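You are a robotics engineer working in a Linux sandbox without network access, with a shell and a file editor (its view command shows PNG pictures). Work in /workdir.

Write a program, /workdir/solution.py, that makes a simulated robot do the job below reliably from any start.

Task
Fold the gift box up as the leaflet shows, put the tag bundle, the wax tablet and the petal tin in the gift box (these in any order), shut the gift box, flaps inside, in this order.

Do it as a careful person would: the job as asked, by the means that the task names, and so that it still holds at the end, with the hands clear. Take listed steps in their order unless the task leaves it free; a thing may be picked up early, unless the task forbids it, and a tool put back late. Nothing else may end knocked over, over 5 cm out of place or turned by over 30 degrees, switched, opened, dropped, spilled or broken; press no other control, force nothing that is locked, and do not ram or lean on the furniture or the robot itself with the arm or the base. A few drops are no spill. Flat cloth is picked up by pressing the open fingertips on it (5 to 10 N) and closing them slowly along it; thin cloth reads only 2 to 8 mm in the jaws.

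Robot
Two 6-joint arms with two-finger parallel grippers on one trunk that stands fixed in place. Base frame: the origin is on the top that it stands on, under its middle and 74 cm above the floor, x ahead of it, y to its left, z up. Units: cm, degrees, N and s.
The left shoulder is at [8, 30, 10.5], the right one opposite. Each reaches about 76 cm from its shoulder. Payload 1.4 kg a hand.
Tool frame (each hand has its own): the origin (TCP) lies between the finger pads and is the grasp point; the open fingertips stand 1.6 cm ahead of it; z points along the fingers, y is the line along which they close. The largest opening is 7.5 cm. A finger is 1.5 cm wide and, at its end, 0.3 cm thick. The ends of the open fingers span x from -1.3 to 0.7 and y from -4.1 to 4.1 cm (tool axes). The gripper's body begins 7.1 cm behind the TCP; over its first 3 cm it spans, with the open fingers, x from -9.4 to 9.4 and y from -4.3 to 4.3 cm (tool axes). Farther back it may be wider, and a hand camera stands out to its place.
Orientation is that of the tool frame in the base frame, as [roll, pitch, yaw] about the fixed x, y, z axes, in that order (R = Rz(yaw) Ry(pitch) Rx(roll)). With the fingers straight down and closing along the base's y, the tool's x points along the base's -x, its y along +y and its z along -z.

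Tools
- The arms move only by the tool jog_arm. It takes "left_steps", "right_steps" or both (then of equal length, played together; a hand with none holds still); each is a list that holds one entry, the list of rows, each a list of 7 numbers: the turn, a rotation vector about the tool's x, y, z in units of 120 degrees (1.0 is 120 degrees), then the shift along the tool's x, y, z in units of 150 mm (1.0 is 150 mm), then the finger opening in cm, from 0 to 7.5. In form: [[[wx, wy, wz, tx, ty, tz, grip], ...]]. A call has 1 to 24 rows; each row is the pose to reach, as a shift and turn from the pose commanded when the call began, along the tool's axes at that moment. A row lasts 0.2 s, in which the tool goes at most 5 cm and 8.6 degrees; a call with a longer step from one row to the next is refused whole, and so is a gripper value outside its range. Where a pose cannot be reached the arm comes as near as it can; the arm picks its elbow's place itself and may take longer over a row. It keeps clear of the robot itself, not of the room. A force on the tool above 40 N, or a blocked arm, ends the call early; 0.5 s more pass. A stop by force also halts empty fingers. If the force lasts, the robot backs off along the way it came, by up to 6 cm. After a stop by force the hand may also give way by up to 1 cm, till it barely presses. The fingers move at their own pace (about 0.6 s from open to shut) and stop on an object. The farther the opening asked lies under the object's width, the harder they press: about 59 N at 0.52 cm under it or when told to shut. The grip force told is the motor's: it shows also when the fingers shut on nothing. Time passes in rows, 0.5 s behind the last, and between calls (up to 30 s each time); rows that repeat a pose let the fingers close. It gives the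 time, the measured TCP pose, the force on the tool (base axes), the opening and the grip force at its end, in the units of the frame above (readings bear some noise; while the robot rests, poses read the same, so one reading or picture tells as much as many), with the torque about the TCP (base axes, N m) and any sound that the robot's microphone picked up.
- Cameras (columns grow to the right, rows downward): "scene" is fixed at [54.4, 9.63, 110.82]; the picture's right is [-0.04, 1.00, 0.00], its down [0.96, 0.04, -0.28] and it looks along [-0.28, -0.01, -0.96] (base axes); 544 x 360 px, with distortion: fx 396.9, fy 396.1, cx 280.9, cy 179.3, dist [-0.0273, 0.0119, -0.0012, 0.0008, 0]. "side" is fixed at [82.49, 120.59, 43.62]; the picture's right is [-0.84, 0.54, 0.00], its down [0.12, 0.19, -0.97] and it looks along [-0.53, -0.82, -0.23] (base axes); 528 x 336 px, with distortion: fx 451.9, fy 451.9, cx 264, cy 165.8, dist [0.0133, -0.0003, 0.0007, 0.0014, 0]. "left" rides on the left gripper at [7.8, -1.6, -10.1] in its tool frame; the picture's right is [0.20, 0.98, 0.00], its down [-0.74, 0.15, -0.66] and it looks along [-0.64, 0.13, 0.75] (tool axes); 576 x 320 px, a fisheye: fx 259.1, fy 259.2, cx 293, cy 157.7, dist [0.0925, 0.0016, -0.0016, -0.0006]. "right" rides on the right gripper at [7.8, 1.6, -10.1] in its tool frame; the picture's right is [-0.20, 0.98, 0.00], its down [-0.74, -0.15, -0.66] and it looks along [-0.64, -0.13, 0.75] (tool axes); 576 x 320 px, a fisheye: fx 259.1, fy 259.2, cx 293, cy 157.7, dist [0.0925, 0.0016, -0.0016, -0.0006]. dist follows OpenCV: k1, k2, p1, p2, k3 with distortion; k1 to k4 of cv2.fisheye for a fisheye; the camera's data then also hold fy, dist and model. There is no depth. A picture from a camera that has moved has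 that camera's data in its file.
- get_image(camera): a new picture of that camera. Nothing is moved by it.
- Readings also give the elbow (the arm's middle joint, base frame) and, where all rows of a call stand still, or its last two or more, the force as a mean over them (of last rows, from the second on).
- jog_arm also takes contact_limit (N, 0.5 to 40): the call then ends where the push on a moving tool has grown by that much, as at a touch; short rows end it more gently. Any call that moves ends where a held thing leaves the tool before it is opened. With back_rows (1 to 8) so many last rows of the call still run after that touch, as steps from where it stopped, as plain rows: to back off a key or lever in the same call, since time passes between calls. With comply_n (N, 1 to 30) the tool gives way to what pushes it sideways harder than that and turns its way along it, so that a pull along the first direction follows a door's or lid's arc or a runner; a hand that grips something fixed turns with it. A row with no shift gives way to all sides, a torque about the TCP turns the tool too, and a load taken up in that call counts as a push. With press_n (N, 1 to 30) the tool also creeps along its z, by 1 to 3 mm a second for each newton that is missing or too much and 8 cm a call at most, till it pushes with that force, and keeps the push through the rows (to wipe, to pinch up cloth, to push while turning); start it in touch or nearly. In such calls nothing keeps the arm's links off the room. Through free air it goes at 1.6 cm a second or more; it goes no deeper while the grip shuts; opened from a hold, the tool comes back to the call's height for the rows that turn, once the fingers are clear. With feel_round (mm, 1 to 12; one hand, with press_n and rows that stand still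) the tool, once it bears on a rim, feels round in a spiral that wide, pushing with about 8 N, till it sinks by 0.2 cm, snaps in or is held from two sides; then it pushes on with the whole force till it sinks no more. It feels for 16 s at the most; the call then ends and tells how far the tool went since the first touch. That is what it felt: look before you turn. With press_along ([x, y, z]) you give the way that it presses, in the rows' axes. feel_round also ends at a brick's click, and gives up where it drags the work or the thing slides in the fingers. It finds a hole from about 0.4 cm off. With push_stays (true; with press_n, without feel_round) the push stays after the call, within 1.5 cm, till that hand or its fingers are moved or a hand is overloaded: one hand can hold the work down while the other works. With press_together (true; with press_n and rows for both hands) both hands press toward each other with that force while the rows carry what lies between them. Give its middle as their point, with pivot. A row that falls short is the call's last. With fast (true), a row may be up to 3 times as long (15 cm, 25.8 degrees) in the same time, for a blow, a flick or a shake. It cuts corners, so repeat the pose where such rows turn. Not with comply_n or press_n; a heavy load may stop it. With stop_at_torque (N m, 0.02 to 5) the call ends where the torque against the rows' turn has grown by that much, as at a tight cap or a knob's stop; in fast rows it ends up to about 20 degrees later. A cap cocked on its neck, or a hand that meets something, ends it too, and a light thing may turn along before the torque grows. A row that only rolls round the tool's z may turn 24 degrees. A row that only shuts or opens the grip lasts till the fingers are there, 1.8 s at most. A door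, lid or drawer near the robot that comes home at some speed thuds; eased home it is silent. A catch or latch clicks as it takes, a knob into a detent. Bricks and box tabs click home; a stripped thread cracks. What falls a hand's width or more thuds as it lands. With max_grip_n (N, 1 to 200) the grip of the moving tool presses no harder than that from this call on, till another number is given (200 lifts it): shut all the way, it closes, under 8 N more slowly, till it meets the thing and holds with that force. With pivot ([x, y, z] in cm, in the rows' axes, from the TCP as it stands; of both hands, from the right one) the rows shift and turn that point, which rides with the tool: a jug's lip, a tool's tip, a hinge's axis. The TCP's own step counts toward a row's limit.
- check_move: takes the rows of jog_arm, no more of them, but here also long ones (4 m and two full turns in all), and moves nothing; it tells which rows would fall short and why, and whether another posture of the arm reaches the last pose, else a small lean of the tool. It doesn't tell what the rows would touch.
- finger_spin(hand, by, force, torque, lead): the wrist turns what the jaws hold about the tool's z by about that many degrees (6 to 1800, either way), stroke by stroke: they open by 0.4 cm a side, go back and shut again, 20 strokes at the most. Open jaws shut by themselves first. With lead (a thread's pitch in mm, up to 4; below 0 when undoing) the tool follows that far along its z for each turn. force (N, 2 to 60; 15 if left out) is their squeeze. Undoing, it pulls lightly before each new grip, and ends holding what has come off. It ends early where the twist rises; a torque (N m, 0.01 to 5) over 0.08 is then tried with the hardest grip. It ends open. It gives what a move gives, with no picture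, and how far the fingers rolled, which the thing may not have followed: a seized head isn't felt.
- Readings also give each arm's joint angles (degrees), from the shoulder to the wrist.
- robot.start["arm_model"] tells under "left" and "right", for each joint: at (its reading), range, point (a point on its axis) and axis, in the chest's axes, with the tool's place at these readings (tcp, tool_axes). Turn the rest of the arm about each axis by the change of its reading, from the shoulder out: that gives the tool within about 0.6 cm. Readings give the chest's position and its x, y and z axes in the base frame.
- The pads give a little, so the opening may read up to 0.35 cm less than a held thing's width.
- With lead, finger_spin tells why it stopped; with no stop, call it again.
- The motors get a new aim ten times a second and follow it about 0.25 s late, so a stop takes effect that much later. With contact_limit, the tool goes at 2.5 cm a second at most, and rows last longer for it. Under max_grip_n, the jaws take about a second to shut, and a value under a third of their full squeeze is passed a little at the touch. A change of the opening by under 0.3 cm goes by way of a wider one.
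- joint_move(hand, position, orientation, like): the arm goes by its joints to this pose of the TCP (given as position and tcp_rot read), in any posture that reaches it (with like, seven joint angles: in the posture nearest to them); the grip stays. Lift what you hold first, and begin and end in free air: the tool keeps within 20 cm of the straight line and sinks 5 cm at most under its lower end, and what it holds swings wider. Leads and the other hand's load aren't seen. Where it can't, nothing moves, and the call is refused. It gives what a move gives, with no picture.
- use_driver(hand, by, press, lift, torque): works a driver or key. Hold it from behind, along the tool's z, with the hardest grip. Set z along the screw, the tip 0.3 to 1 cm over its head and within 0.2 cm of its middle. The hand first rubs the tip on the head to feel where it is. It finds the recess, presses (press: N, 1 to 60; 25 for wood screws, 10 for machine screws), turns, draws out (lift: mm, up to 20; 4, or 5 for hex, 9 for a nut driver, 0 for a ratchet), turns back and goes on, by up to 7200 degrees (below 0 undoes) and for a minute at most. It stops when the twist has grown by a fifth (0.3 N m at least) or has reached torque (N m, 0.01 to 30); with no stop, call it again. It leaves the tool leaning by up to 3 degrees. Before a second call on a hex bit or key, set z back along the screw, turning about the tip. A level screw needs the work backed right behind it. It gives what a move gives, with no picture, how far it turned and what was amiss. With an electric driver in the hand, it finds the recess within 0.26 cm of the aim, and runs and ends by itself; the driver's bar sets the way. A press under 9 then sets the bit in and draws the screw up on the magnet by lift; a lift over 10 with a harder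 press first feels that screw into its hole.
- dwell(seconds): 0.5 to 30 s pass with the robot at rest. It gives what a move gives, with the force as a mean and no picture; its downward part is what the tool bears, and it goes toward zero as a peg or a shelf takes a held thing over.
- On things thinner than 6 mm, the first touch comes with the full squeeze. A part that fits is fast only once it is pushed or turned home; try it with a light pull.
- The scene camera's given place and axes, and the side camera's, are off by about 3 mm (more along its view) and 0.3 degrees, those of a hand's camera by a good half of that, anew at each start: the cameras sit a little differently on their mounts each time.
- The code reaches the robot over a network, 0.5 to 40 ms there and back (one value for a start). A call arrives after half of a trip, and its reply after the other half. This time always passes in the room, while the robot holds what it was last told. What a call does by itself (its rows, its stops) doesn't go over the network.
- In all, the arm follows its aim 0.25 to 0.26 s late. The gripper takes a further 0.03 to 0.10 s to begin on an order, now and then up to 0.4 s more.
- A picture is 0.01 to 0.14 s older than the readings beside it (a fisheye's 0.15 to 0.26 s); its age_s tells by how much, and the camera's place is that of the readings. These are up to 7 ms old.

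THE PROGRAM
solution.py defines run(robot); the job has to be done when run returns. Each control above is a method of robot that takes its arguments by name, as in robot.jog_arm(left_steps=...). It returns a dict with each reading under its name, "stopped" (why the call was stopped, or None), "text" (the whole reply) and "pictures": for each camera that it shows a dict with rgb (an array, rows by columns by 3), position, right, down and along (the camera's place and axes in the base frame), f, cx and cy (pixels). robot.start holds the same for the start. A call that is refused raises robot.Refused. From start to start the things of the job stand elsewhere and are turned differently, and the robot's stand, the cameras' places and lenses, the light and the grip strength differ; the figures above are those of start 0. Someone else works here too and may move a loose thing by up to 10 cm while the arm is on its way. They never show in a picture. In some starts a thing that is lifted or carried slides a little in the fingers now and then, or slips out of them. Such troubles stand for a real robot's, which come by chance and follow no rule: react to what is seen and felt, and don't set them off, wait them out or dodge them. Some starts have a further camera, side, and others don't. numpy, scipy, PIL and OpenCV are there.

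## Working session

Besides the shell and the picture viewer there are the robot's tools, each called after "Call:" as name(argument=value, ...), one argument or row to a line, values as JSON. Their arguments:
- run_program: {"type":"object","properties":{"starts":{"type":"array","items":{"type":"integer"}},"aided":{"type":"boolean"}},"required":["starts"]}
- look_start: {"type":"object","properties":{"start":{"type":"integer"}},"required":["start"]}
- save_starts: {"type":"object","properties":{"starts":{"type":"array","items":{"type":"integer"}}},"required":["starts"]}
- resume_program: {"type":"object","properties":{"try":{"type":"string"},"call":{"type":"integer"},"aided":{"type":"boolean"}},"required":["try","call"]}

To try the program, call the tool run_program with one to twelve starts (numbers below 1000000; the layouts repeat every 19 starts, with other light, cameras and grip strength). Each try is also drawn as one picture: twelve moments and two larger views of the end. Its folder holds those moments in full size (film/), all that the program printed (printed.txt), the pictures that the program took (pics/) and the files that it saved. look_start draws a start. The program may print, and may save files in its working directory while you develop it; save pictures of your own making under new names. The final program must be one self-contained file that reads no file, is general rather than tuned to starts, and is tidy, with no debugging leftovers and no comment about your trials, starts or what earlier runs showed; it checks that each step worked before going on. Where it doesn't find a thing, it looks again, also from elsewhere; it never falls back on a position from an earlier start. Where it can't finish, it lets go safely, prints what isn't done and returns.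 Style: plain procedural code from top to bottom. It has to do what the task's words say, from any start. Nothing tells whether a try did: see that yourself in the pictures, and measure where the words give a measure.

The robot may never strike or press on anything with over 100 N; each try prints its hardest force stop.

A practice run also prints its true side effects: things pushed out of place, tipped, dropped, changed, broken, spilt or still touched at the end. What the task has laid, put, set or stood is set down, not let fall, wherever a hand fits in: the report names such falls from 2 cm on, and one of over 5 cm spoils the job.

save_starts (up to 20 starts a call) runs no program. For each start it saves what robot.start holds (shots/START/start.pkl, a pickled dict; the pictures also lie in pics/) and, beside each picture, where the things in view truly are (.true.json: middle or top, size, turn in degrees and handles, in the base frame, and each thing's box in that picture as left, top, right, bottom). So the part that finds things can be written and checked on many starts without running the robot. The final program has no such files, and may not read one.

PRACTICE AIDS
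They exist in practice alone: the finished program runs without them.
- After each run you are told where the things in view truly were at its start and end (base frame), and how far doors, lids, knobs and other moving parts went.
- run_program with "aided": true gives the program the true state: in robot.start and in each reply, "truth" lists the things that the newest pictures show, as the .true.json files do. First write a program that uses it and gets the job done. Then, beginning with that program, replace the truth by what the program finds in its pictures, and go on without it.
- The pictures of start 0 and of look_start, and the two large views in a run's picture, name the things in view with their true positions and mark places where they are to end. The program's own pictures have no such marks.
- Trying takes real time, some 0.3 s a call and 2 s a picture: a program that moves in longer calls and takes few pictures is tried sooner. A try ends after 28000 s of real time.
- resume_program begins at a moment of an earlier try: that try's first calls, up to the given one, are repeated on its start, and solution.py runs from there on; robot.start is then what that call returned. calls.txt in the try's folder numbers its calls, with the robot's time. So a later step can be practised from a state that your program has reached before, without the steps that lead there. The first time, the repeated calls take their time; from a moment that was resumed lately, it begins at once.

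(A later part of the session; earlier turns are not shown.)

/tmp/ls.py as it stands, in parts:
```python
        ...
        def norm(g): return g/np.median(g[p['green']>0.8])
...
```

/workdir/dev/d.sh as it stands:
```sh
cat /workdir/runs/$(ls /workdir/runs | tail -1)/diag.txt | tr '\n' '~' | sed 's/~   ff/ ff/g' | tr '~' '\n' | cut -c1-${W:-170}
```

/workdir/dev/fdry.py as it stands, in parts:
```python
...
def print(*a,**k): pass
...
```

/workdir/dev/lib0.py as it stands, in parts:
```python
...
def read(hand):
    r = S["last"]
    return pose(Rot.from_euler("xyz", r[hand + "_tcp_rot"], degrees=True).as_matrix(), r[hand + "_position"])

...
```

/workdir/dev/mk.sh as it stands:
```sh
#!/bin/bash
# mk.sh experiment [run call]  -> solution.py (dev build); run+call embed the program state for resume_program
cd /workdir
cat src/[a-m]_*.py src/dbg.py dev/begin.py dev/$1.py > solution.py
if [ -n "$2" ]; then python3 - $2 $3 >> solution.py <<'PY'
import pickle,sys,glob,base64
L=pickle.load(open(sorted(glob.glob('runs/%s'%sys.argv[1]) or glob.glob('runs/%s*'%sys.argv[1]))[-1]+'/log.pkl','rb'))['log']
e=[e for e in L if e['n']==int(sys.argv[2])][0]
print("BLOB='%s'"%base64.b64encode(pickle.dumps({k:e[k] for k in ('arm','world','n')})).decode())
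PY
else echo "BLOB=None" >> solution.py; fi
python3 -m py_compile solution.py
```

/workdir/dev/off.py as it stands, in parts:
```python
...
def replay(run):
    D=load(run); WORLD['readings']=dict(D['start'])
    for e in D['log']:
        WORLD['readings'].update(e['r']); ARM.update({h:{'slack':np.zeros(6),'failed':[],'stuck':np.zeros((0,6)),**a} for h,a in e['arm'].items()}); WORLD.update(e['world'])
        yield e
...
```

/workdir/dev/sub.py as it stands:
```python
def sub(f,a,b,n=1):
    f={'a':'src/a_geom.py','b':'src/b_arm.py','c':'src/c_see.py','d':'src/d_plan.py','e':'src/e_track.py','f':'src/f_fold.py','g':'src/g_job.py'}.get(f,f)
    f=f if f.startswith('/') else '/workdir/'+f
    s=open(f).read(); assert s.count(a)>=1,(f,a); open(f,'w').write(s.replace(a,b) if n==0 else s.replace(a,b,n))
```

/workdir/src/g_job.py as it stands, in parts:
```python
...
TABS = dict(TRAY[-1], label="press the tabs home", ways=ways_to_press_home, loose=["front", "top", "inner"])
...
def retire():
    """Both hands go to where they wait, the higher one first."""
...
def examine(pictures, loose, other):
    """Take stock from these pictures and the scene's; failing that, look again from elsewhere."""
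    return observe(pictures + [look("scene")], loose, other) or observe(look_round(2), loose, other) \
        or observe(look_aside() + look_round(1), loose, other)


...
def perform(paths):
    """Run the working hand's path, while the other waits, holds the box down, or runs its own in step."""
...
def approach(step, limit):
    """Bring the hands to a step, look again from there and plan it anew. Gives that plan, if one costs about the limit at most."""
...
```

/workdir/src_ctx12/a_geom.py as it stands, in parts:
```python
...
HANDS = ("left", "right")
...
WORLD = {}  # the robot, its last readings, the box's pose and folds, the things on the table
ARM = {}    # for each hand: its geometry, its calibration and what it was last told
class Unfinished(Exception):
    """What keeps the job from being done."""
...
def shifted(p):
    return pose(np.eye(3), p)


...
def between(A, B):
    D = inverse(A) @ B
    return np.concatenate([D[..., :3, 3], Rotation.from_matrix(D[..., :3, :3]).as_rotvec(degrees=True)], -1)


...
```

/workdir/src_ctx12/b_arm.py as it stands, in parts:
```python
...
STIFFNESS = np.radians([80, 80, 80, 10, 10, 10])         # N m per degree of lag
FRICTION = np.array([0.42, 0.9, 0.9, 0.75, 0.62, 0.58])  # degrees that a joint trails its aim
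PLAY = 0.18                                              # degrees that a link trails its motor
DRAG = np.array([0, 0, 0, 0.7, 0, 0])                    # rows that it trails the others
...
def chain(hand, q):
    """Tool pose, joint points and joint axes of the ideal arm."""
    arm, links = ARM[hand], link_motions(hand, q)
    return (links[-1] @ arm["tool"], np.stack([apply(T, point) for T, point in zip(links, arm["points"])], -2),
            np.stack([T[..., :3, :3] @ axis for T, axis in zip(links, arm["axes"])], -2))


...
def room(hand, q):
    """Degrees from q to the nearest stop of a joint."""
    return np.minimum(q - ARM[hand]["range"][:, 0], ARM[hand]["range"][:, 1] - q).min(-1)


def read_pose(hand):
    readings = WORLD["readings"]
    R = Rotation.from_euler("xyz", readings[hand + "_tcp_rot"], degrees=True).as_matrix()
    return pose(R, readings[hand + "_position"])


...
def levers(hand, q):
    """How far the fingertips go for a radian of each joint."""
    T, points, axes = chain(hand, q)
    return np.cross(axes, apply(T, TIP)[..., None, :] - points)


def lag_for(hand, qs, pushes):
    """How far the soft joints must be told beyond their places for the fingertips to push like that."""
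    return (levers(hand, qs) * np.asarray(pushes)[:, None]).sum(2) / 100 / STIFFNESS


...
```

```bash
cd /workdir; cat dev/hold.py; cat dev/off.py | head -30; grep -h "blocked" runs/0{52,59,66}*/diag.txt | wc -l; grep -c "blocked" runs/0{52,59,66}*/diag.txt | grep -v ":0"; cat src/d_plan.py
```

```text
exec(open('/workdir/dev/off.py').read())
import collections
S=collections.defaultdict(list)
for g in sys.argv[1:]:
  for d in sorted(glob.glob('/workdir/runs/'+g+'*')):
    r=d.split('/')[-1]; ends=[(int(m[1]),m[2][:14]) for m in re.finditer(r'\[(\d+)\] after ([^:]*)',open(d+'/diag.txt').read())]
    cur={h:[] for h in HANDS}
    for e in replay(r):
        lab=next((l for n,l in ends if n>=e['n']),'?')
        if 'passed its limit' in e['r']['text']: print(r,e['n'],lab,re.search(r'row \d+ \(\w+',e['r']['text'])[0],{h[0]:np.round(v[-4:]).tolist() for h,v in cur.items() if v})
        for h in HANDS:
            if h+'_wrist_force' not in e['r']: continue
            if abs(ARM[h]['push'][2]+22)<0.01 and ARM[h]['grip']==0: cur[h].append(np.linalg.norm(e['r'][h+'_wrist_force'])); L=lab
            elif cur[h]: S[L].append((cur[h][0],max(cur[h]))); cur[h]=[]
for k,v in S.items(): print(k,len(v),'first',np.percentile(np.array(v)[:,0],[0,10,50,90,100]).round(),'max',np.percentile(np.array(v)[:,1],[0,10,50,90,100]).round())
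# offline helpers: exec the sources, load runs
import glob,pickle,json,os,sys
for f in ['a_geom','b_arm','c_see']+[os.path.basename(x)[:-3] for x in sorted(glob.glob('/workdir/src/[d-m]_*.py'))]+['dbg']:
    exec(compile(open('/workdir/src/%s.py'%f).read(),f,'exec'))
def load(run):
    d=sorted(glob.glob('/workdir/runs/%s'%run) or glob.glob('/workdir/runs/%s*'%run))[-1]
    return pickle.load(open(d+'/log.pkl','rb'))
def replay(run):
    D=load(run); WORLD['readings']=dict(D['start'])
    for e in D['log']:
        WORLD['readings'].update(e['r']); ARM.update({h:{'slack':np.zeros(6),'failed':[],'stuck':np.zeros((0,6)),**a} for h,a in e['arm'].items()}); WORLD.update(e['world'])
        yield e
def tile(ims,cols,f='/workdir/v/a.png'):
    h=max(i.shape[0] for i in ims);w=max(i.shape[1] for i in ims)
    W=np.zeros((h*((len(ims)+cols-1)//cols),w*cols,3),np.uint8)
    for k,i in enumerate(ims): W[h*(k//cols):,w*(k%cols):][:i.shape[0],:i.shape[1]]=i
    cv2.imwrite(f,W[...,::-1])
15
runs/052_start22/diag.txt:1
runs/059_start50/diag.txt:1
runs/059_start52/diag.txt:4
runs/066_start57/diag.txt:2
runs/066_start60/diag.txt:4
runs/066_start69/diag.txt:3


# ---------------------------------------------------------------- keeping clear

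EASY, IMPOSSIBLE = 2.2, 10.0  # costs of plans
TABLE_DEPTH = 62
SWEEP = np.array([1, 1, 1, 0.7, 0.6, 0.4])  # how far a degree of each joint takes the hand, as against the first

# Balls (x, y, z, radius) that fill a finger (y from its pad outward) and the rest of a hand, in the tool's frame.
FINGER = np.array([[-0.1, 0.2, 1.1, 0.5], [-0.6, 0.3, -0.2, 0.8], [-0.5, 0.5, -1.8, 1.0], [-2.2, 0.5, -1.9, 1.0],
                   [-0.8, 1.0, -4.2, 1.4], [-3.6, 0.9, -3.8, 1.3], [-6.0, 0.7, -5.1, 1.3], [-8.5, 0.5, -5.9, 1.2],
                   [-1.0, 0.6, -6.3, 1.6]])
PALM = np.array([[-0.6, -3, -8, 1.5], [-0.6, 3, -8, 1.5], [-0.6, 0, -8, 1.5], [-8, -3, -8, 1.5], [-8, 3, -8, 1.5],
                 [-8, 0, -8.3, 1.8], [-4.4, -3, -8, 1.5], [-4.4, 3, -8, 1.5], [-4.4, 0, -10.5, 3], [-4.4, 0, -13.5, 3],
                 [-4.4, 0, -16.7, 3.6], [1, 0, -11.3, 0.9], [3.2, 0, -11.3, 1.1], [5.5, 0, -11.3, 1.3]])
MAST = np.array([[0, 0, 1.5, 4.7], [0, 0, 6, 3.2]] + [[-0.243 * z, 0, 8 + z, 1.5] for z in range(2, 50, 3)])
# Balls that fill the shoulder, upper arm, forearm and wrist in the square posture, from the arm's foot.
LINKS = [np.array([[x, 0, z, radius] for x, z, radius in balls]) for balls in (
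    [(2, 10, 4.2)], [(2, z, 3.5) for z in (16, 21, 26, 31)],
    [(2, 37, 4.5), (3, 42.5, 5.4), (7, 43, 4), (11, 43, 3.5), (15, 43, 3.5), (19, 43, 3.5), (23, 43, 4), (26.5, 43, 4.3)],
    [(30.5, 38, 3.6), (30.5, 35.5, 3.3), (33.8, 35.5, 3.7)])]


def carried(T, balls):
    centres = apply(T, balls[..., :3])
    return np.concatenate([centres, np.broadcast_to(balls[..., 3:], centres.shape[:-1] + (1,))], -1)


def hand_balls(hand, grip):
    """The fingers' balls, from the tips back and in pairs, then the rest of the hand's."""
    fingers = np.stack([FINGER, FINGER * [1, -1, 1, 1]], 1).reshape(-1, 4)
    shut = np.vstack([fingers, PALM, [8.25, -1.9 * SIDE[hand], -10.8, 1.7]])
    outward = np.zeros_like(shut)
    outward[:len(fingers), 1] = np.sign(fingers[:, 1]) / 2
    return shut + np.multiply.outer(grip, outward)


def arm_balls(hand, q, grip, truly=True):
    """Balls that fill the hand and then the arm, where they truly are or where the motors think they are."""
    links, foot = link_motions(hand, q + truly * unseen(hand, q)), np.r_[ARM[hand]["points"][0, :2], 0, 0]
    balls = np.concatenate([carried(links[-1] @ ARM[hand]["tool"], hand_balls(hand, grip))]
                           + [carried(T, own + foot) for T, own in zip(links, LINKS)], -2)
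    return balls + truly * np.r_[ARM[hand]["shift"], 0]


HAND = 2 * len(FINGER) + len(PALM) + 1
# How much larger each of an arm's balls is taken to be when the robot keeps clear of itself.
SHYNESS = np.repeat([0, 0.7, 0, -0.5, 0.8, -0.7, -0.9, -0.5, -1.5, -0.4], [12, 6, 10, 4, 1, 1, 4, 5, 5, 1])


def gap(a, b):
    """The least distance between two sets of balls."""
    a, b = np.reshape(a, (-1, 4)), np.reshape(b, (-1, 4))
    return (cdist(a[:, :3], b[:, :3]) - a[:, 3:] - b[:, 3]).min(initial=99.0)


def plates():
    """Balls that fill the arms' feet and the plates that they stand on."""
    return [[*(ARM[hand]["points"][0][:2] + [0, y]), 3, 3.1] for hand in HANDS for y in np.linspace(-7.3, 7.3, 5)]


def self_gap(hand, q, grip):
    """The least gap between an arm and the rest of the robot."""
    balls = arm_balls(hand, np.atleast_2d(q), grip, False)
    balls[..., 3] += SHYNESS
    own = np.linalg.norm(balls[:, :HAND, None, :3] - balls[:, None, HAND:HAND + 10, :3], axis=3)
    return min(gap(balls, MAST), gap(balls[:, :HAND], plates()), (own - balls[:, :HAND, None, 3] - balls[:, None, HAND:HAND + 10, 3]).min())


def box_points(box, folds):
    """Points all over the card, panel by panel."""
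    poses = panel_poses(folds)
    return {name: apply(box @ poses[name], GRIDS[name]) for name in PANELS}


def box_shape(changes=None, touched=(), box=None):
    """The box, with some folds changed, as an obstacle: all of it for a hand, less the touched panels for its fingers."""
    points = box_points(WORLD["box"] if box is None else box, {**WORLD["folds"], **(changes or {})})
    untouched = [points[name] for name in points if name not in touched]
    return cKDTree(np.vstack(list(points.values()))), np.vstack(untouched + [-99 * UP])


def swept(folds, touched=()):
    """The shape that the box sweeps on its way through folds."""
    shapes = [box_shape(each, touched) for each in folds]
    return cKDTree(np.unique(np.vstack([tree.data for tree, _ in shapes]), axis=0)), np.unique(np.vstack([rest for _, rest in shapes]), axis=0)


def finger_gap(T, grip, points):
    x, y, z = apply(inverse(T), points).T
    y = np.abs(y) - grip / 2
    thickness = np.minimum(0.76 - 0.29 * z, 2.2)
    slope = 0.75 * (z - np.interp(x, [-9.4, -6, -4, -2, -0.7, 0.7], [-5, -3.9, -2.4, 0, 1.6, 3.4]))
    return np.max([-y, y - thickness, x - 0.6, -9.4 - x, z - 1.6, -7.1 - z, slope], axis=0).min()


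def filling(name):
    """Balls that fill a thing, in its own frame."""
    length, width, height = THINGS[name]
    spots = [(x, y) for x in np.linspace(-1, 1, 5) * (length / 2 - 0.9) for y in np.linspace(-1, 1, 3) * (width / 2 - 0.9)]
    return np.array([[x, y, height - 0.9, 1.0] for x, y in spots if length > width or np.hypot(x, y) < width / 2 - 0.6])


def box_gap(shape, balls):
    return min(9, (shape[0].query(balls[:, :3], distance_upper_bound=9)[0] - balls[:, 3]).min())


def margins(hand, path, qs):
    """How much room a path leaves to each kind of obstacle, in units of what is just comfortable; the quick checks come first."""
    grip, thing = np.array([point["grip"] for point in path]), path[0].get("thing")
    yield "joints", min(room(hand, qs).min() - 2, 100 - np.abs(np.diff(qs, axis=0)).max(initial=0)) / 8
    yield "stuck", cdist(qs * SWEEP, ARM[hand]["stuck"] * SWEEP).min(initial=99) / 6 - 1
    balls = arm_balls(hand, qs, grip)
    ahead, aside, height = np.moveaxis(apply(inverse(WORLD["table"]), balls[..., :3]), -1, 0)
    yield "table", (np.maximum(ahead, height) - balls[..., 3])[:, 4:HAND].min() / 0.7
    behind, right, left = WORLD["bounds"]
    yield "walls", (np.min([ahead + height / 2 - behind, ahead + TABLE_DEPTH, aside - right, left - aside], axis=0) - balls[..., 3]).min()
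    told = qs + lag_for(hand, qs, [point["push"] for point in path])
    yield "lag", room(hand, told).min() / 2
    yield "itself", (self_gap(hand, told, np.maximum(grip, np.r_[0, grip[:-1]])) - 1.3) / 1.5
    others = np.vstack([plates()[2::5], *(carried(T, filling(name)) for name, T in WORLD["things"].items() if name != thing)])
    yield "things", gap(balls[:, :HAND], others) / 0.8
    shaped = [(point, own[len(FINGER) * 2:]) for point, own in zip(path, balls) if "shape" in point]
    yield "palm", min([box_gap(point["shape"], own) for point, own in shaped] + [9])
    yield "fingers", min([finger_gap(point["pose"], point["grip"], point["shape"][1]) for point, _ in shaped] + [9]) / 0.4
    loads = [(point["shape"], carried(point["load"], filling(thing))) for point in path if "load" in point]
    yield "load", min([min(box_gap(shape, load), gap(load, [*MAST, *others]) / 4) for shape, load in loads] + [9]) / 0.3


def strain(margin):
    return np.exp(-max(margin, -3)) + (np.exp(-10 * margin) if margin > 0 else IMPOSSIBLE + 2)


def path_joints(hand, path):
    return joints_for(hand, np.array([point["pose"] for point in path]))


def is_near(T, point):
    D = T - point["pose"]
    return np.linalg.norm(D[:3, 3]) < 2.5 and np.linalg.norm(D[:3, :3]) < 0.25


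def shortlist(hand, options, count):
    """The best few of the possible (cost, path) options, with what they cost once their lack of room is counted.
    One like a try that has failed counts as dearer."""
    best, failed = [], [WORLD["box"] @ T for T in ARM[hand]["failed"]]
    options = [(cost + sum(0.5 for T in failed if len(path) > 1 and is_near(T, path[0])), path) for cost, path in options]
    for cost, path in sorted(options, key=lambda option: option[0]):
        limit = best[-1][0] if len(best) == count else IMPOSSIBLE
        if cost > limit:
            break
        for _, margin in margins(hand, path, path_joints(hand, path)):
            cost += strain(margin)
            if cost > limit:
                break
        else:
            best = sorted(best + [(cost, path)], key=lambda option: option[0])[:count]
    return best


def both_ways(hand, path):
    """An arm's balls at each stop of a path: where they truly are, and where the motors are told to be."""
    qs, grip = path_joints(hand, path), np.array([point["grip"] for point in path])
    return np.array([arm_balls(hand, qs, grip), arm_balls(hand, qs + lag_for(hand, qs, [point["push"] for point in path]), grip, False)])


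def arms_gap(first, second):
    """The least gap between two arms; paths of the same length are run side by side."""
    if first.shape == second.shape:
        return min(gap(a, b) for a, b in zip(np.concatenate(first), np.concatenate(second)))
    return min(gap(a, b) for a, b in zip(first, second))


def choose(options):
    """The pair of paths, one of each hand's options, that leaves most room, and its cost."""
    lists, best = [], (np.inf, None)
    for hand, count in zip(options, (24, 150)):
        lists.append([(cost, path, both_ways(hand, path)) for cost, path in shortlist(hand, options[hand], count)])
        if not lists[-1]:
            return best
    for first, second in sorted(itertools.product(*lists), key=lambda pair: pair[0][0] + pair[1][0]):
        if first[0] + second[0] > best[0] - 0.1:
            break
        cost = first[0] + second[0] + strain((arms_gap(first[2], second[2]) - 1) / 2)
        if cost < best[0]:
            best = (cost, dict(zip(options, (first[1], second[1]))))
    return best


def cheapest(plans):
    """The first easy one of the (cost, plan) pairs, or else the best."""
    best = (np.inf, None)
    for count, plan in enumerate(plans):
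        best = min(best, plan, key=lambda option: option[0])
        if best[0] < min(EASY + 0.15 * count, IMPOSSIBLE):
            break
    return best


def detours(first, last, is_free):
    """Ways between two postures: free ways are grown from both, and each new one is joined to the nearest from the other end."""
    chance, trees = np.random.default_rng(0), {1: [[first]], -1: [[last]]}

    def nearest(end, q):
        return min(trees[end], key=lambda way: np.linalg.norm((way[-1] - q) * SWEEP) + 5 * len(way))

    for end in 500 * [1, -1]:
        q = first + (last - first) * chance.random() + chance.normal([0, -8, -5, 0, 0, 0], [15, 15, 20, 20, 15, 25])
        way = nearest(end, q)
        q += (way[-1] - q) * chance.uniform(0, 0.8)
        if is_free([way[-1], q]):
            trees[end].append(way + [q])
            yield (way + [q] + nearest(-end, q)[::-1])[::end]


def postures_along(way):
    return np.vstack([np.linspace(a, b, 2 + int(np.abs((b - a) * SWEEP).max() / 4)) for a, b in zip(way, way[1:])])


def reach(hand, goal, limit=IMPOSSIBLE):
    """Swing a hand through free air to a stop, by the shortest way found that keeps clear, if that costs less than the limit.
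    An arm that is held up goes back, and keeps away from that posture from then on."""
    first, last, grip = ARM[hand]["aim"], joints_for(hand, goal["pose"]), max(goal["grip"], ARM[hand]["grip"])
    if np.abs(first - last).max() < 0.5 and goal["grip"] == ARM[hand]["grip"]:
        return True
    other, shape = both_ways(OTHER[hand], [here(OTHER[hand])]), box_shape()

    def leeway(qs):
        path = [stop(T, grip, shape=shape) for T in true_pose(hand, qs)]
        for name, margin in margins(hand, path, qs):
            yield margin / {"joints": 1, "stuck": 1, "walls": 1, "fingers": 4}.get(name, 2)
        yield (arms_gap(both_ways(hand, path), other) - 1) / 2

    def cost_of(way, most=IMPOSSIBLE):
        qs = postures_along(way)
        cost = len(qs) / 80
        for margin, allowance in zip(leeway(qs), allowances):
            cost += strain(margin + allowance)
            if cost > most:
                break
        return cost

    allowances = [max(0, 0.1 - min(ends)) for ends in zip(leeway(first[None]), leeway(last[None]))]
    raised = [[joints_for(hand, shifted(height * UP) @ true_pose(hand, q)) for q in (first, last)] for height in (5, 10, 16)]
    ways = [[first, last]] + [[first, *way, last] for a, b in raised for way in ([a], [b], [a, b], [a, ARM[hand]["home"], b])]
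    best = (np.inf, None)
    for count, way in enumerate(itertools.chain(ways, detours(first, last, lambda way: cost_of(way) < 5))):
        best = min(best, (cost_of(way, best[0]), way), key=lambda option: option[0])
        if best[0] < min(1.5 + count / 16, IMPOSSIBLE):
            break
    if best[0] > 4: print("   reach", hand, "%.1f" % best[0])  # DEV
    if best[0] > limit:
        return False
    if not swing(hand, best[1][1:], goal["grip"]):
        qs, q = postures_along(best[1]), read_joints(hand)
        ARM[hand]["stuck"] = np.vstack([ARM[hand]["stuck"], q])
        swing(hand, qs[max(0, cdist([q], qs).argmin() - 1)::-1], goal["grip"])
        return False
    miss = between(chain(hand, last)[0], read_pose(hand))
    if np.linalg.norm(miss[:3]) > 0.8 or np.linalg.norm(miss[3:]) > 2:
        print("   resync", hand, miss)  # DEV
        ARM[hand]["told"] = ARM[hand]["told"] @ nudge(miss)
        return follow({hand: [goal]}, rest=1)
    return True
```

```bash
cd /workdir; export OMP_NUM_THREADS=1 OPENBLAS_NUM_THREADS=1; cat > dev/blk.py <<'E'
exec(open('/workdir/dev/off.py').read())
R=[]
for g in sys.argv[1:]:
  for d in sorted(glob.glob('/workdir/runs/'+g+'*')):
    r=d.split('/')[-1]; ends=[(int(m[1]),m[2][:14]) for m in re.finditer(r'\[(\d+)\] after ([^:]*)',open(d+'/diag.txt').read())]
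    cur={h:None for h in HANDS}
    for e in replay(r):
        lab=next((l for n,l in ends if n>=e['n']),'?')
        for h in HANDS:
            if h+'_wrist_force' not in e['r']: continue
            if ARM[h]['push'][2]<-21 and ARM[h]['grip']<0.4:
                q=ARM[h]['aim']; lag=lag_for(h,q[None],[ARM[h]['push']])[0]
                T=chain(h,q+lag+ARM[h]['lead'])[0]; m=between(read_pose(h),T); p=between(chain(h,q)[0],chain(h,q+lag)[0])
                b='(%s hand): the arm was blocked'%h in e['r']['text']
                if cur[h] is None: cur[h]=dict(r=r[:3]+r[-3:],n=e['n'],lab=lab[:8],h=h[0],pp=np.linalg.norm(p[:3]),pr=np.linalg.norm(p[3:]),lag=lag.round(0),mp=0,mr=0,b=0,F=0); R.append(cur[h])
                c=cur[h]; c['mp']=max(c['mp'],np.linalg.norm(m[:3])); c['mr']=max(c['mr'],np.linalg.norm(m[3:])); c['b']+=b; c['F']=max(c['F'],np.linalg.norm(e['r'][h+'_wrist_force']))
            else: cur[h]=None
R.sort(key=lambda c:-c['mr'])
for k,c in enumerate(R):
    if k<14 or c['b']: print(k,c['r'],c['n'],c['lab'],c['h'],'plan %.1f %.1f meas %.1f %.1f F%.0f'%(c['pp'],c['pr'],c['mp'],c['mr'],c['F']),c['lag'],'B'*c['b'])
print(len(R))
import collections
S=collections.defaultdict(list)
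for c in R: S[c['lab']].append((c['pp'],c['pr']))
for k,v in S.items(): print(k,len(v),np.percentile(v,[10,50,90,100],axis=0).T.round(1).tolist())
E
python3 dev/blk.py 059 066
```

```text
0 066t69 258 lock the r plan 17.2 33.7 meas 18.1 34.3 F6 [ 0.  7.  6. 21. -6.  4.] BB
1 066t60 360 lock the r plan 16.6 32.6 meas 17.3 33.3 F6 [ 0.  7.  6. 20. -6.  4.] BB
2 066t69 239 lock the r plan 16.6 32.3 meas 17.4 32.9 F7 [ 0.  7.  6. 19. -5.  3.] B
3 066t60 333 lock the r plan 15.6 30.6 meas 16.6 31.9 F26 [ 0.  7.  6. 18. -4.  3.] B
4 066t60 292 lock the r plan 15.7 30.7 meas 16.8 31.9 F6 [ 0.  7.  6. 18. -4.  3.] B
5 059t50 257 lock the r plan 16.2 31.8 meas 16.3 31.0 F26 [ 0.  7.  6. 19. -5.  3.] 
6 059t50 186 turn an  r plan 14.1 29.4 meas 14.0 28.9 F31 [ 0.  4.  6. 19. -8.  4.] 
7 066t69 173 turn an  r plan 14.4 29.9 meas 14.1 28.8 F29 [ 0.  4.  6. 19. -8.  4.] 
8 066t72 317 press th r plan 14.5 28.6 meas 14.4 28.1 F25 [ 0.  6.  5. 17. -4.  2.] 
9 066t62 327 press th l plan 14.3 28.8 meas 14.1 27.9 F27 [ 0.  6.  5. 18. -4.  2.] 
10 066t60 381 lock the r plan 13.8 27.2 meas 14.4 27.5 F24 [ 0.  7.  5. 15. -6.  3.] 
11 059t50 228 crease t r plan 12.9 25.3 meas 13.4 25.6 F25 [ 0.  7.  5. 13. -1.  0.] 
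12 066t69 194 raise th r plan 14.1 27.1 meas 13.6 25.6 F24 [ 0.  7.  5. 14. -5.  2.] 
13 059t50 207 raise th r plan 13.8 26.7 meas 13.2 25.5 F24 [ 0.  7.  5. 14. -5.  2.] 
326
lock the 34 [[8.6, 9.2, 16.0, 17.2], [18.3, 19.7, 31.5, 33.7]]
turn an  97 [[4.8, 6.9, 9.6, 14.4], [9.8, 14.4, 20.7, 29.9]]
press th 40 [[7.8, 9.6, 13.2, 14.5], [16.0, 19.2, 26.7, 28.8]]
crease t 24 [[7.9, 9.1, 12.1, 13.1], [16.2, 18.8, 24.8, 25.5]]
raise th 23 [[6.7, 7.9, 10.6, 14.1], [13.0, 15.8, 20.2, 27.1]]
raise a  51 [[6.2, 7.4, 9.3, 12.7], [12.2, 14.9, 19.2, 25.1]]
turn a w 38 [[5.6, 6.7, 8.4, 9.7], [11.6, 14.1, 17.6, 19.3]]
turn the 19 [[3.8, 5.0, 6.1, 7.8], [6.8, 10.0, 13.1, 16.3]]
```

```bash
cd /workdir; for d in runs/066*; do awk -v r=${d: -2} '/^PLAN/{on=/PLAN press/; if(on){split($0,a,"|"); p=substr(a[2],1,15)}} on&&/\] +4:/{s=$0} on&&/after press/{match($0,/WT=[0-9]+/); print r, p, s, "->" substr($0,RSTART,RLENGTH)}' $d/diag.txt; done | sed -E 's/(FE|BE|S|W)[+-]=[0-9]+ //g; s/box\([^)]*\) //; s/\[[0-9]+\] +4://; s/(IW|BW|LID|FLAP|FW)=-?[0-9]+ //g'; sed -n '145,153p' runs/066_start69/diag.txt | cut -c1-150;  grep -B4 "^   \[360\]" runs/066_start69/diag.txt | cut -c1-150
```

```text
57  r az90 dip60 c  WT=89 | r tip(5.0 -0.7 3.3) d(-0.9 -0.6 -1.2) F(3 1 29) w0.25 ->WT=89
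57  l az-90 dip60   | l tip(5.9 2.6 4.0) d(0.1 0.5 -0.5) F(-0 -0 30) w0.40 ->WT=83
58  r az90 dip75 c  WT=90 | r tip(5.1 -0.5 3.5) d(-0.8 -0.4 -1.0) F(2 1 30) w0.39 ->WT=91
58  r az90 dip60 c  | r tip(5.3 -2.6 3.5) d(-0.5 -0.5 -0.9) F(1 0 27) w0.40 ->WT=79
60  l az-90 dip90   WT=84 | l tip(5.7 0.1 3.9) d(-0.1 0.2 -0.6) F(0 -3 29) w0.32 ->WT=84
60  l az-90 dip90   | l tip(5.7 0.1 3.9) d(-0.0 0.1 -0.6) F(-1 -3 28) w0.34 ->WT=80
62  l az-90 dip75   WT=91 | l tip(5.1 0.7 3.5) d(-0.7 0.6 -1.0) F(2 -2 31) w0.37 ->WT=92
62  r az90 dip75 c  | r tip(5.2 -0.1 3.4) d(-0.5 -0.2 -1.0) F(0 1 26) w0.39 ->WT=87
64  l az-90 dip75   WT=89 | l tip(5.4 0.3 3.3) d(-0.4 0.6 -1.2) F(-3 -0 26) w0.26 ->WT=90
64  l az-90 dip60   WT=86 | l tip(5.4 0.4 3.3) d(-0.3 0.8 -1.1) F(1 -2 30) w0.40 ->WT=86
65  r az90 dip75 c  WT=86 | r tip(5.1 -0.7 3.9) d(-0.6 -0.5 -0.6) F(2 1 26) w0.41 ->WT=87
65  r az90 dip75 c  WT=90 | r tip(5.1 -0.8 3.6) d(-0.7 -0.6 -0.9) F(1 2 31) w0.41 ->WT=90
66  r az90 dip75 c  | r tip(5.1 -0.3 3.6) d(-0.6 -0.3 -0.9) F(1 3 28) w0.45 ->WT=79
66  r az90 dip75 c  | r tip(5.0 -0.3 3.6) d(-0.7 -0.3 -0.9) F(2 3 29) w0.40 ->WT=76
67  l az-90 dip75   WT=90 | l tip(5.3 0.4 3.7) d(-0.7 0.6 -0.8) F(-1 1 29) w0.37 ->WT=90
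67  r az90 dip60 c  WT=87 | r tip(4.9 -2.7 3.3) d(-0.9 -0.4 -1.1) F(1 0 30) w0.37 ->WT=88
71  l az-90 dip75   WT=90 | l tip(5.3 0.5 3.4) d(-0.6 0.6 -1.1) F(-1 -1 27) w0.22 ->WT=90
71  l az-90 dip75   WT=91 | l tip(5.3 0.5 3.4) d(-0.5 0.6 -1.1) F(0 -2 28) w0.41 ->WT=91
72  l az-90 dip75   WT=86 | l tip(5.3 0.2 3.9) d(-0.5 0.4 -0.6) F(-1 1 30) w0.37 ->WT=87
72  l az-90 dip75   WT=90 | l tip(5.1 0.2 3.6) d(-0.6 0.6 -0.9) F(1 -2 29) w0.38 ->WT=90
[291]   14: box(-0.2 0.2 0.7) | l tip(6.1 -0.0 1.1) d(-0.4 0.2 -0.1) F(-4 7 -0) w0.82
[292]   15: box(-0.2 0.2 0.3) IW=108 | l tip(5.9 -0.4 1.3) d(-0.2 -0.2 0.1) F(-2 5 0) w1.02
   [293] stopped in row 3 (left hand): the held thing left the tool; the commanded pose is now the measured one
[294]   16: box(-0.1 0.1 0.2) WT=70 | l tip(6.0 -0.3 0.8) d(-0.0 -0.1 0.1) F(-1 -4 17) w1.00
   [295] stopped in row 3 (left hand): the force on the tool passed its limit at 40 N (the readings are from after the stop); the commanded pose is no
[295]   17: box(-0.1 0.1 0.2) | l tip(5.8 -0.3 0.3) d(0.0 0.0 0.0) F(1 -2 4) w1.23
   FAILED
   resync right [-0.    0.09  1.04  0.1   1.25 -0.97]
[307] see FW,WT,IW,BE+,BE- 0.96 FW=53 WT=66 IW=49 BE+=83 BE-=77 moved(0.5 0.1 -0.6) sll(0.2 -0.2 0.2) slr(-0.1 -0.2 -0.5) ERR box(0.24 -0.25 -0.3) WT 
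[356]   28: box(-0.1 0.3 -0.3) | l tip(6.2 0.6 3.3) d(0.2 -1.1 0.9) F(-1 1 -5) w1.49
[357]   29: box(-0.1 0.3 -0.3) IW=104 | l tip(6.2 0.8 3.0) d(0.2 -0.9 0.9) F(-3 2 9) w0.88
[358]   30: box(-0.1 0.3 -0.5) | l tip(5.9 1.2 2.3) d(-0.1 -0.5 0.7) F(-2 5 25) w0.88
[359]   31: box(-0.1 0.3 -0.5) | l tip(5.8 1.4 2.1) d(-0.1 -0.3 1.1) F(-4 6 34) w0.88
   [360] stopped in row 2 (left hand): the force on the tool passed its limit at 40 N (the readings are from after the stop); the commanded pose is no
```

```bash
cd /workdir; python3 - <<'E'
exec(open('/workdir/dev/sub.py').read())
sub('b','''    """How far the soft joints must be told beyond their places for the fingertips to push like that."""
    return (levers(hand, qs) * np.asarray(pushes)[:, None]).sum(2) / 100 / STIFFNESS
''','''    """How far the soft joints must be told beyond their places for the fingertips to push like that, or as hard as they can."""
    lags = (levers(hand, qs) * np.asarray(pushes)[:, None]).sum(2) / 100 / STIFFNESS
    return lags / np.maximum(1, np.abs(lags[:, 1:4].sum(1, keepdims=True)) / MOST_LAG)
''')
sub('b','''PLAY = 0.18 ''','''MOST_LAG = 26                                            # degrees that the tool may trail its aim without counting as blocked
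PLAY = 0.18 ''')
sub('d','''    yield "lag", room(hand, told).min() / 2
''','''    yield "lag", min(room(hand, told).min() / 2, 1 + (MOST_LAG - np.abs((told - qs)[:, 1:4].sum(1)).max()) / 3)
''')
E
grep -n "after raise the back" runs/066_start66/diag.txt | cut -c1-50
cat > dev/x55.py <<'E'
def after_survey():
    examine([], ["back","lid"], WORLD["folds"])
    for dx,f in ((0.3,29),(0,29),(-0.25,29),(-0.5,29),(-0.7,29)):
        p=approach(TABS,9); h=next(iter(p)); print('DX',dx,f)
        p[h]=[dict(s,pose=shifted(WORLD['box'][:3,0]*dx)@s['pose'],push=s['push']*f/29) for s in p[h]]
        perform(p); retire()
    raise Unfinished('test')
E
n=$(grep "after raise the back" runs/066_start66/diag.txt | sed 's/^\[\([0-9]*\)\].*/\1/'); dev/mk.sh x55 066_start66 $n; echo $n
```

```text
183:[327] after raise the back wall: FE+=90 FE-=90
327
```

Call:
resume_program(
  try="066_start66",
  call=327,
  aided=true,
)

```text
start 66: the program ran to its end; ended at 1147 s after 71 calls; force stops 0; side effects: none; picture: runs/067_start66/film.png
truly, at the start (base frame, cm): gift box middle [21.7, 11.9, 0.2], turned 88.0 degrees; tag bundle middle [7.4, -9.7, 0.8], turned 78.0 degrees; gift box inside top [21.5, 11.9, 0.3], turned 88.0 degrees; wax tablet middle [24.8, -31.4, 0.8], turned -44.0 degrees; petal tin middle [23.5, 33.1, 0.9], turned -59.0 degrees; gift box right front ear middle [30.7, 22.9, 0.2], turned to -0.0 degrees (shut 90.0, open 0.0); gift box inner wall middle [35.0, 11.4, 0.2], turned to -0.0 degrees (shut 90.0, open 0.0); gift box right side middle [22.1, 23.2, 0.2], turned to 0.0 degrees (shut 90.0, open 0.0); gift box wall top middle [32.6, 11.5, 0.2], turned to -0.0 degrees (shut 90.0, open 0.0); gift box front wall middle [30.1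, 11.6, 0.2], turned to -0.0 degrees (shut 90.0, open 0.0); gift box right back ear middle [13.7, 23.5, 0.2], turned to 0.0 degrees (shut 90.0, open 0.0); gift box left front ear middle [29.8, 0.3, 0.2], turned to -0.0 degrees (shut 90.0, open 0.0); gift box back wall middle [13.2, 12.2, 0.2], turned to -0.0 degrees (shut 90.0, open 0.0); gift box left side middle [21.2, 0.6, 0.2], turned to 0.0 degrees (shut 90.0, open 0.0); gift box right lid wing middle [5.5, 22.8, 0.2], turned to 0.0 degrees (shut 90.0, open 0.0); gift box lid middle [5.3, 12.5, 0.2], turned to -0.0 degrees (shut 90.0, open 0.0)
truly, at the end (base frame, cm): gift box middle [29.1, 0.0, 0.2], turned 91.0 degrees; tag bundle middle [19.6, -22.0, 0.8], turned 77.0 degrees; gift box inside top [28.9, 0.0, 0.3], turned 91.0 degrees; wax tablet middle [24.8, -31.4, 0.8], turned -44.0 degrees; petal tin middle [23.5, 33.1, 0.9], turned -59.0 degrees; gift box right side middle [28.9, 9.2, 2.3], turned to 89.1 degrees (shut 90.0, open 0.0); gift box right front ear middle [34.9, 6.6, 2.3], turned to 89.5 degrees (shut 90.0, open 0.0); gift box left side middle [29.2, -9.2, 2.3], turned to 89.1 degrees (shut 90.0, open 0.0); gift box left front ear middle [35.1, -6.4, 2.3], turned to 89.5 degrees (shut 90.0, open 0.0); gift box wall top middle [35.0, 0.1, 4.5], turned to 90.3 degrees (shut 90.0, open 0.0); gift box right back ear middle [22.8, 6.6, 2.3], turned to 84.0 degrees (shut 90.0, open 0.0); gift box left back ear middle [23.0, -6.9, 2.3], turned to 84.0 degrees (shut 90.0, open 0.0); gift box front wall middle [35.4, 0.1, 2.3], turned to 89.3 degrees (shut 90.0, open 0.0); gift box inner wall middle [34.6, 0.1, 2.3], turned to 88.8 degrees (shut 90.0, open 0.0); gift box left lid wing middle [14.6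, -10.5, 6.2], turned to 0.5 degrees (shut 90.0, open 0.0); gift box right lid wing middle [14.3, 10.0, 6.2], turned to 0.4 degrees (shut 90.0, open 0.0)
truly, parts that move: gift box right front ear turns from 90 (shut) to 0 (open) degrees: -0 at the start, -9.3 to 140.1 on the way, 89.5 at the end; gift box inner wall turns from 90 (shut) to 0 (open) degrees: -0 at the start, -2.3 to 109.8 on the way, 88.8 at the end; gift box right side turns from 90 (shut) to 0 (open) degrees: 0 at the start, 0 to 138.8 on the way, 89.1 at the end; gift box wall top turns from 90 (shut) to 0 (open) degrees: -0 at the start, -0 to 96.7 on the way, 90.3 at the end; gift box front wall turns from 90 (shut) to 0 (open) degrees: -0 at the start, -0.2 to 93.6 on the way, 89.3 at the end; gift box right back ear turns from 90 (shut) to 0 (open) degrees: 0 at the start, -9.3 to 139.7 on the way, 84 at the end; gift box left front ear turns from 90 (shut) to 0 (open) degrees: -0 at the start, -12.7 to 140.4 on the way, 89.5 at the end; gift box back wall turns from 90 (shut) to 0 (open) degrees: -0 at the start, -5.6 to 75.3 on the way, 35.9 at the end
Not done: test.
cpu 34 calls 71 time 1147
```

```bash
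cd /workdir; sh dev/d.sh | grep -E "PLAN|DX| [34]:|heard|stopped| see " | sed -E 's/(FE|BE|S|W)[+-]=[0-9]+ //g'
```

```text
[328] see BW,LID 0.98 BW=37 LID=-2 ERR box(0.06 -0.07 -0.6) WT 84/75 IW 95/104 wax(1.5 0.1 -67)
PLAN press the tabs home 1.31 | r az90 dip75 cam-90 | l az-17 dip62 cam82 palm 1.2 | gap 2.7
[333] see  0.98 slr(-0.2 0.1 0.1) sll(0.1 0.1 -0.0) ERR box(-0.01 -0.03 0.2) WT 84/75 IW 95/104
DX 0.3 29
[336]   3: | r tip(6.0 0.0 4.8) d(-0.0 0.0 0.3) F(-0 1 3) w0.40
[337]   4: FW=91 WT=82 IW=97 | r tip(5.3 -0.3 3.5) d(-0.7 -0.2 -0.9) F(2 4 28) w0.38
PLAN press the tabs home 1.28 | l az-90 dip75 cam90 | r az14 dip62 cam-84 | gap 2.3
[347] see  0.98 sll(0.2 -0.1 0.1) slr(0.0 -0.1 -0.2) ERR box(-0.06 -0.13 -0.5)
DX 0 29
[350]   3: box(0.1 0.1 0.3) | l tip(5.5 0.1 4.7) d(-0.2 0.2 0.1) F(-1 -2 4) w0.42
[351]   4: WT=90 IW=89 | l tip(4.9 0.4 3.5) d(-0.7 0.5 -1.0) F(-0 -2 29) w0.42
PLAN press the tabs home 1.44 | r az90 dip75 cam-90 | l az-16 dip62 cam83 | gap 1.9
[361] see  0.98 slr(-0.1 0.0 0.1) sll(0.1 0.1 -0.0) ERR box(-0.03 -0.03 0.3) WT 84/90 IW 95/89
DX -0.25 29
[364]   3: | r tip(5.4 -0.1 4.8) d(0.0 -0.1 0.2) F(0 1 3) w0.42
[365]   4: | r tip(4.7 -0.3 3.5) d(-0.7 -0.3 -1.0) F(1 1 28) w0.43
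PLAN press the tabs home 1.31 | l az-90 dip75 cam90 | r az15 dip62 cam-84 palm 1.5 | gap 2.3
[375] see  0.98 sll(0.2 -0.1 0.1) slr(-0.0 -0.1 -0.2) ERR box(-0.03 -0.10 -0.5) WT 84/90 IW 95/89
DX -0.5 29
[378]   3: | l tip(5.2 0.0 4.6) d(-0.0 0.1 -0.0) F(0 -2 2) w0.39
[379]   4: | l tip(2.7 2.3 0.1) d(-2.4 2.5 -4.4) F(3 -3 15) w0.39
PLAN press the tabs home 1.28 | l az-90 dip75 cam90 | r az15 dip62 cam-84 | gap 2.3
[389] see  0.98 sll(0.2 -0.1 0.2) slr(0.0 -0.1 -0.2) ERR box(-0.08 -0.18 -0.3) WT 84/90 IW 95/89
DX -0.7 29
[392]   3: box(0.1 0.2 0.4) | l tip(4.9 -0.1 4.6) d(-0.1 0.1 -0.0) F(3 -3 2) w0.39
[393]   4: box(0.1 0.2 0.4) | l tip(2.5 2.5 0.2) d(-2.5 2.7 -4.3) F(2 -3 13) w0.39
```

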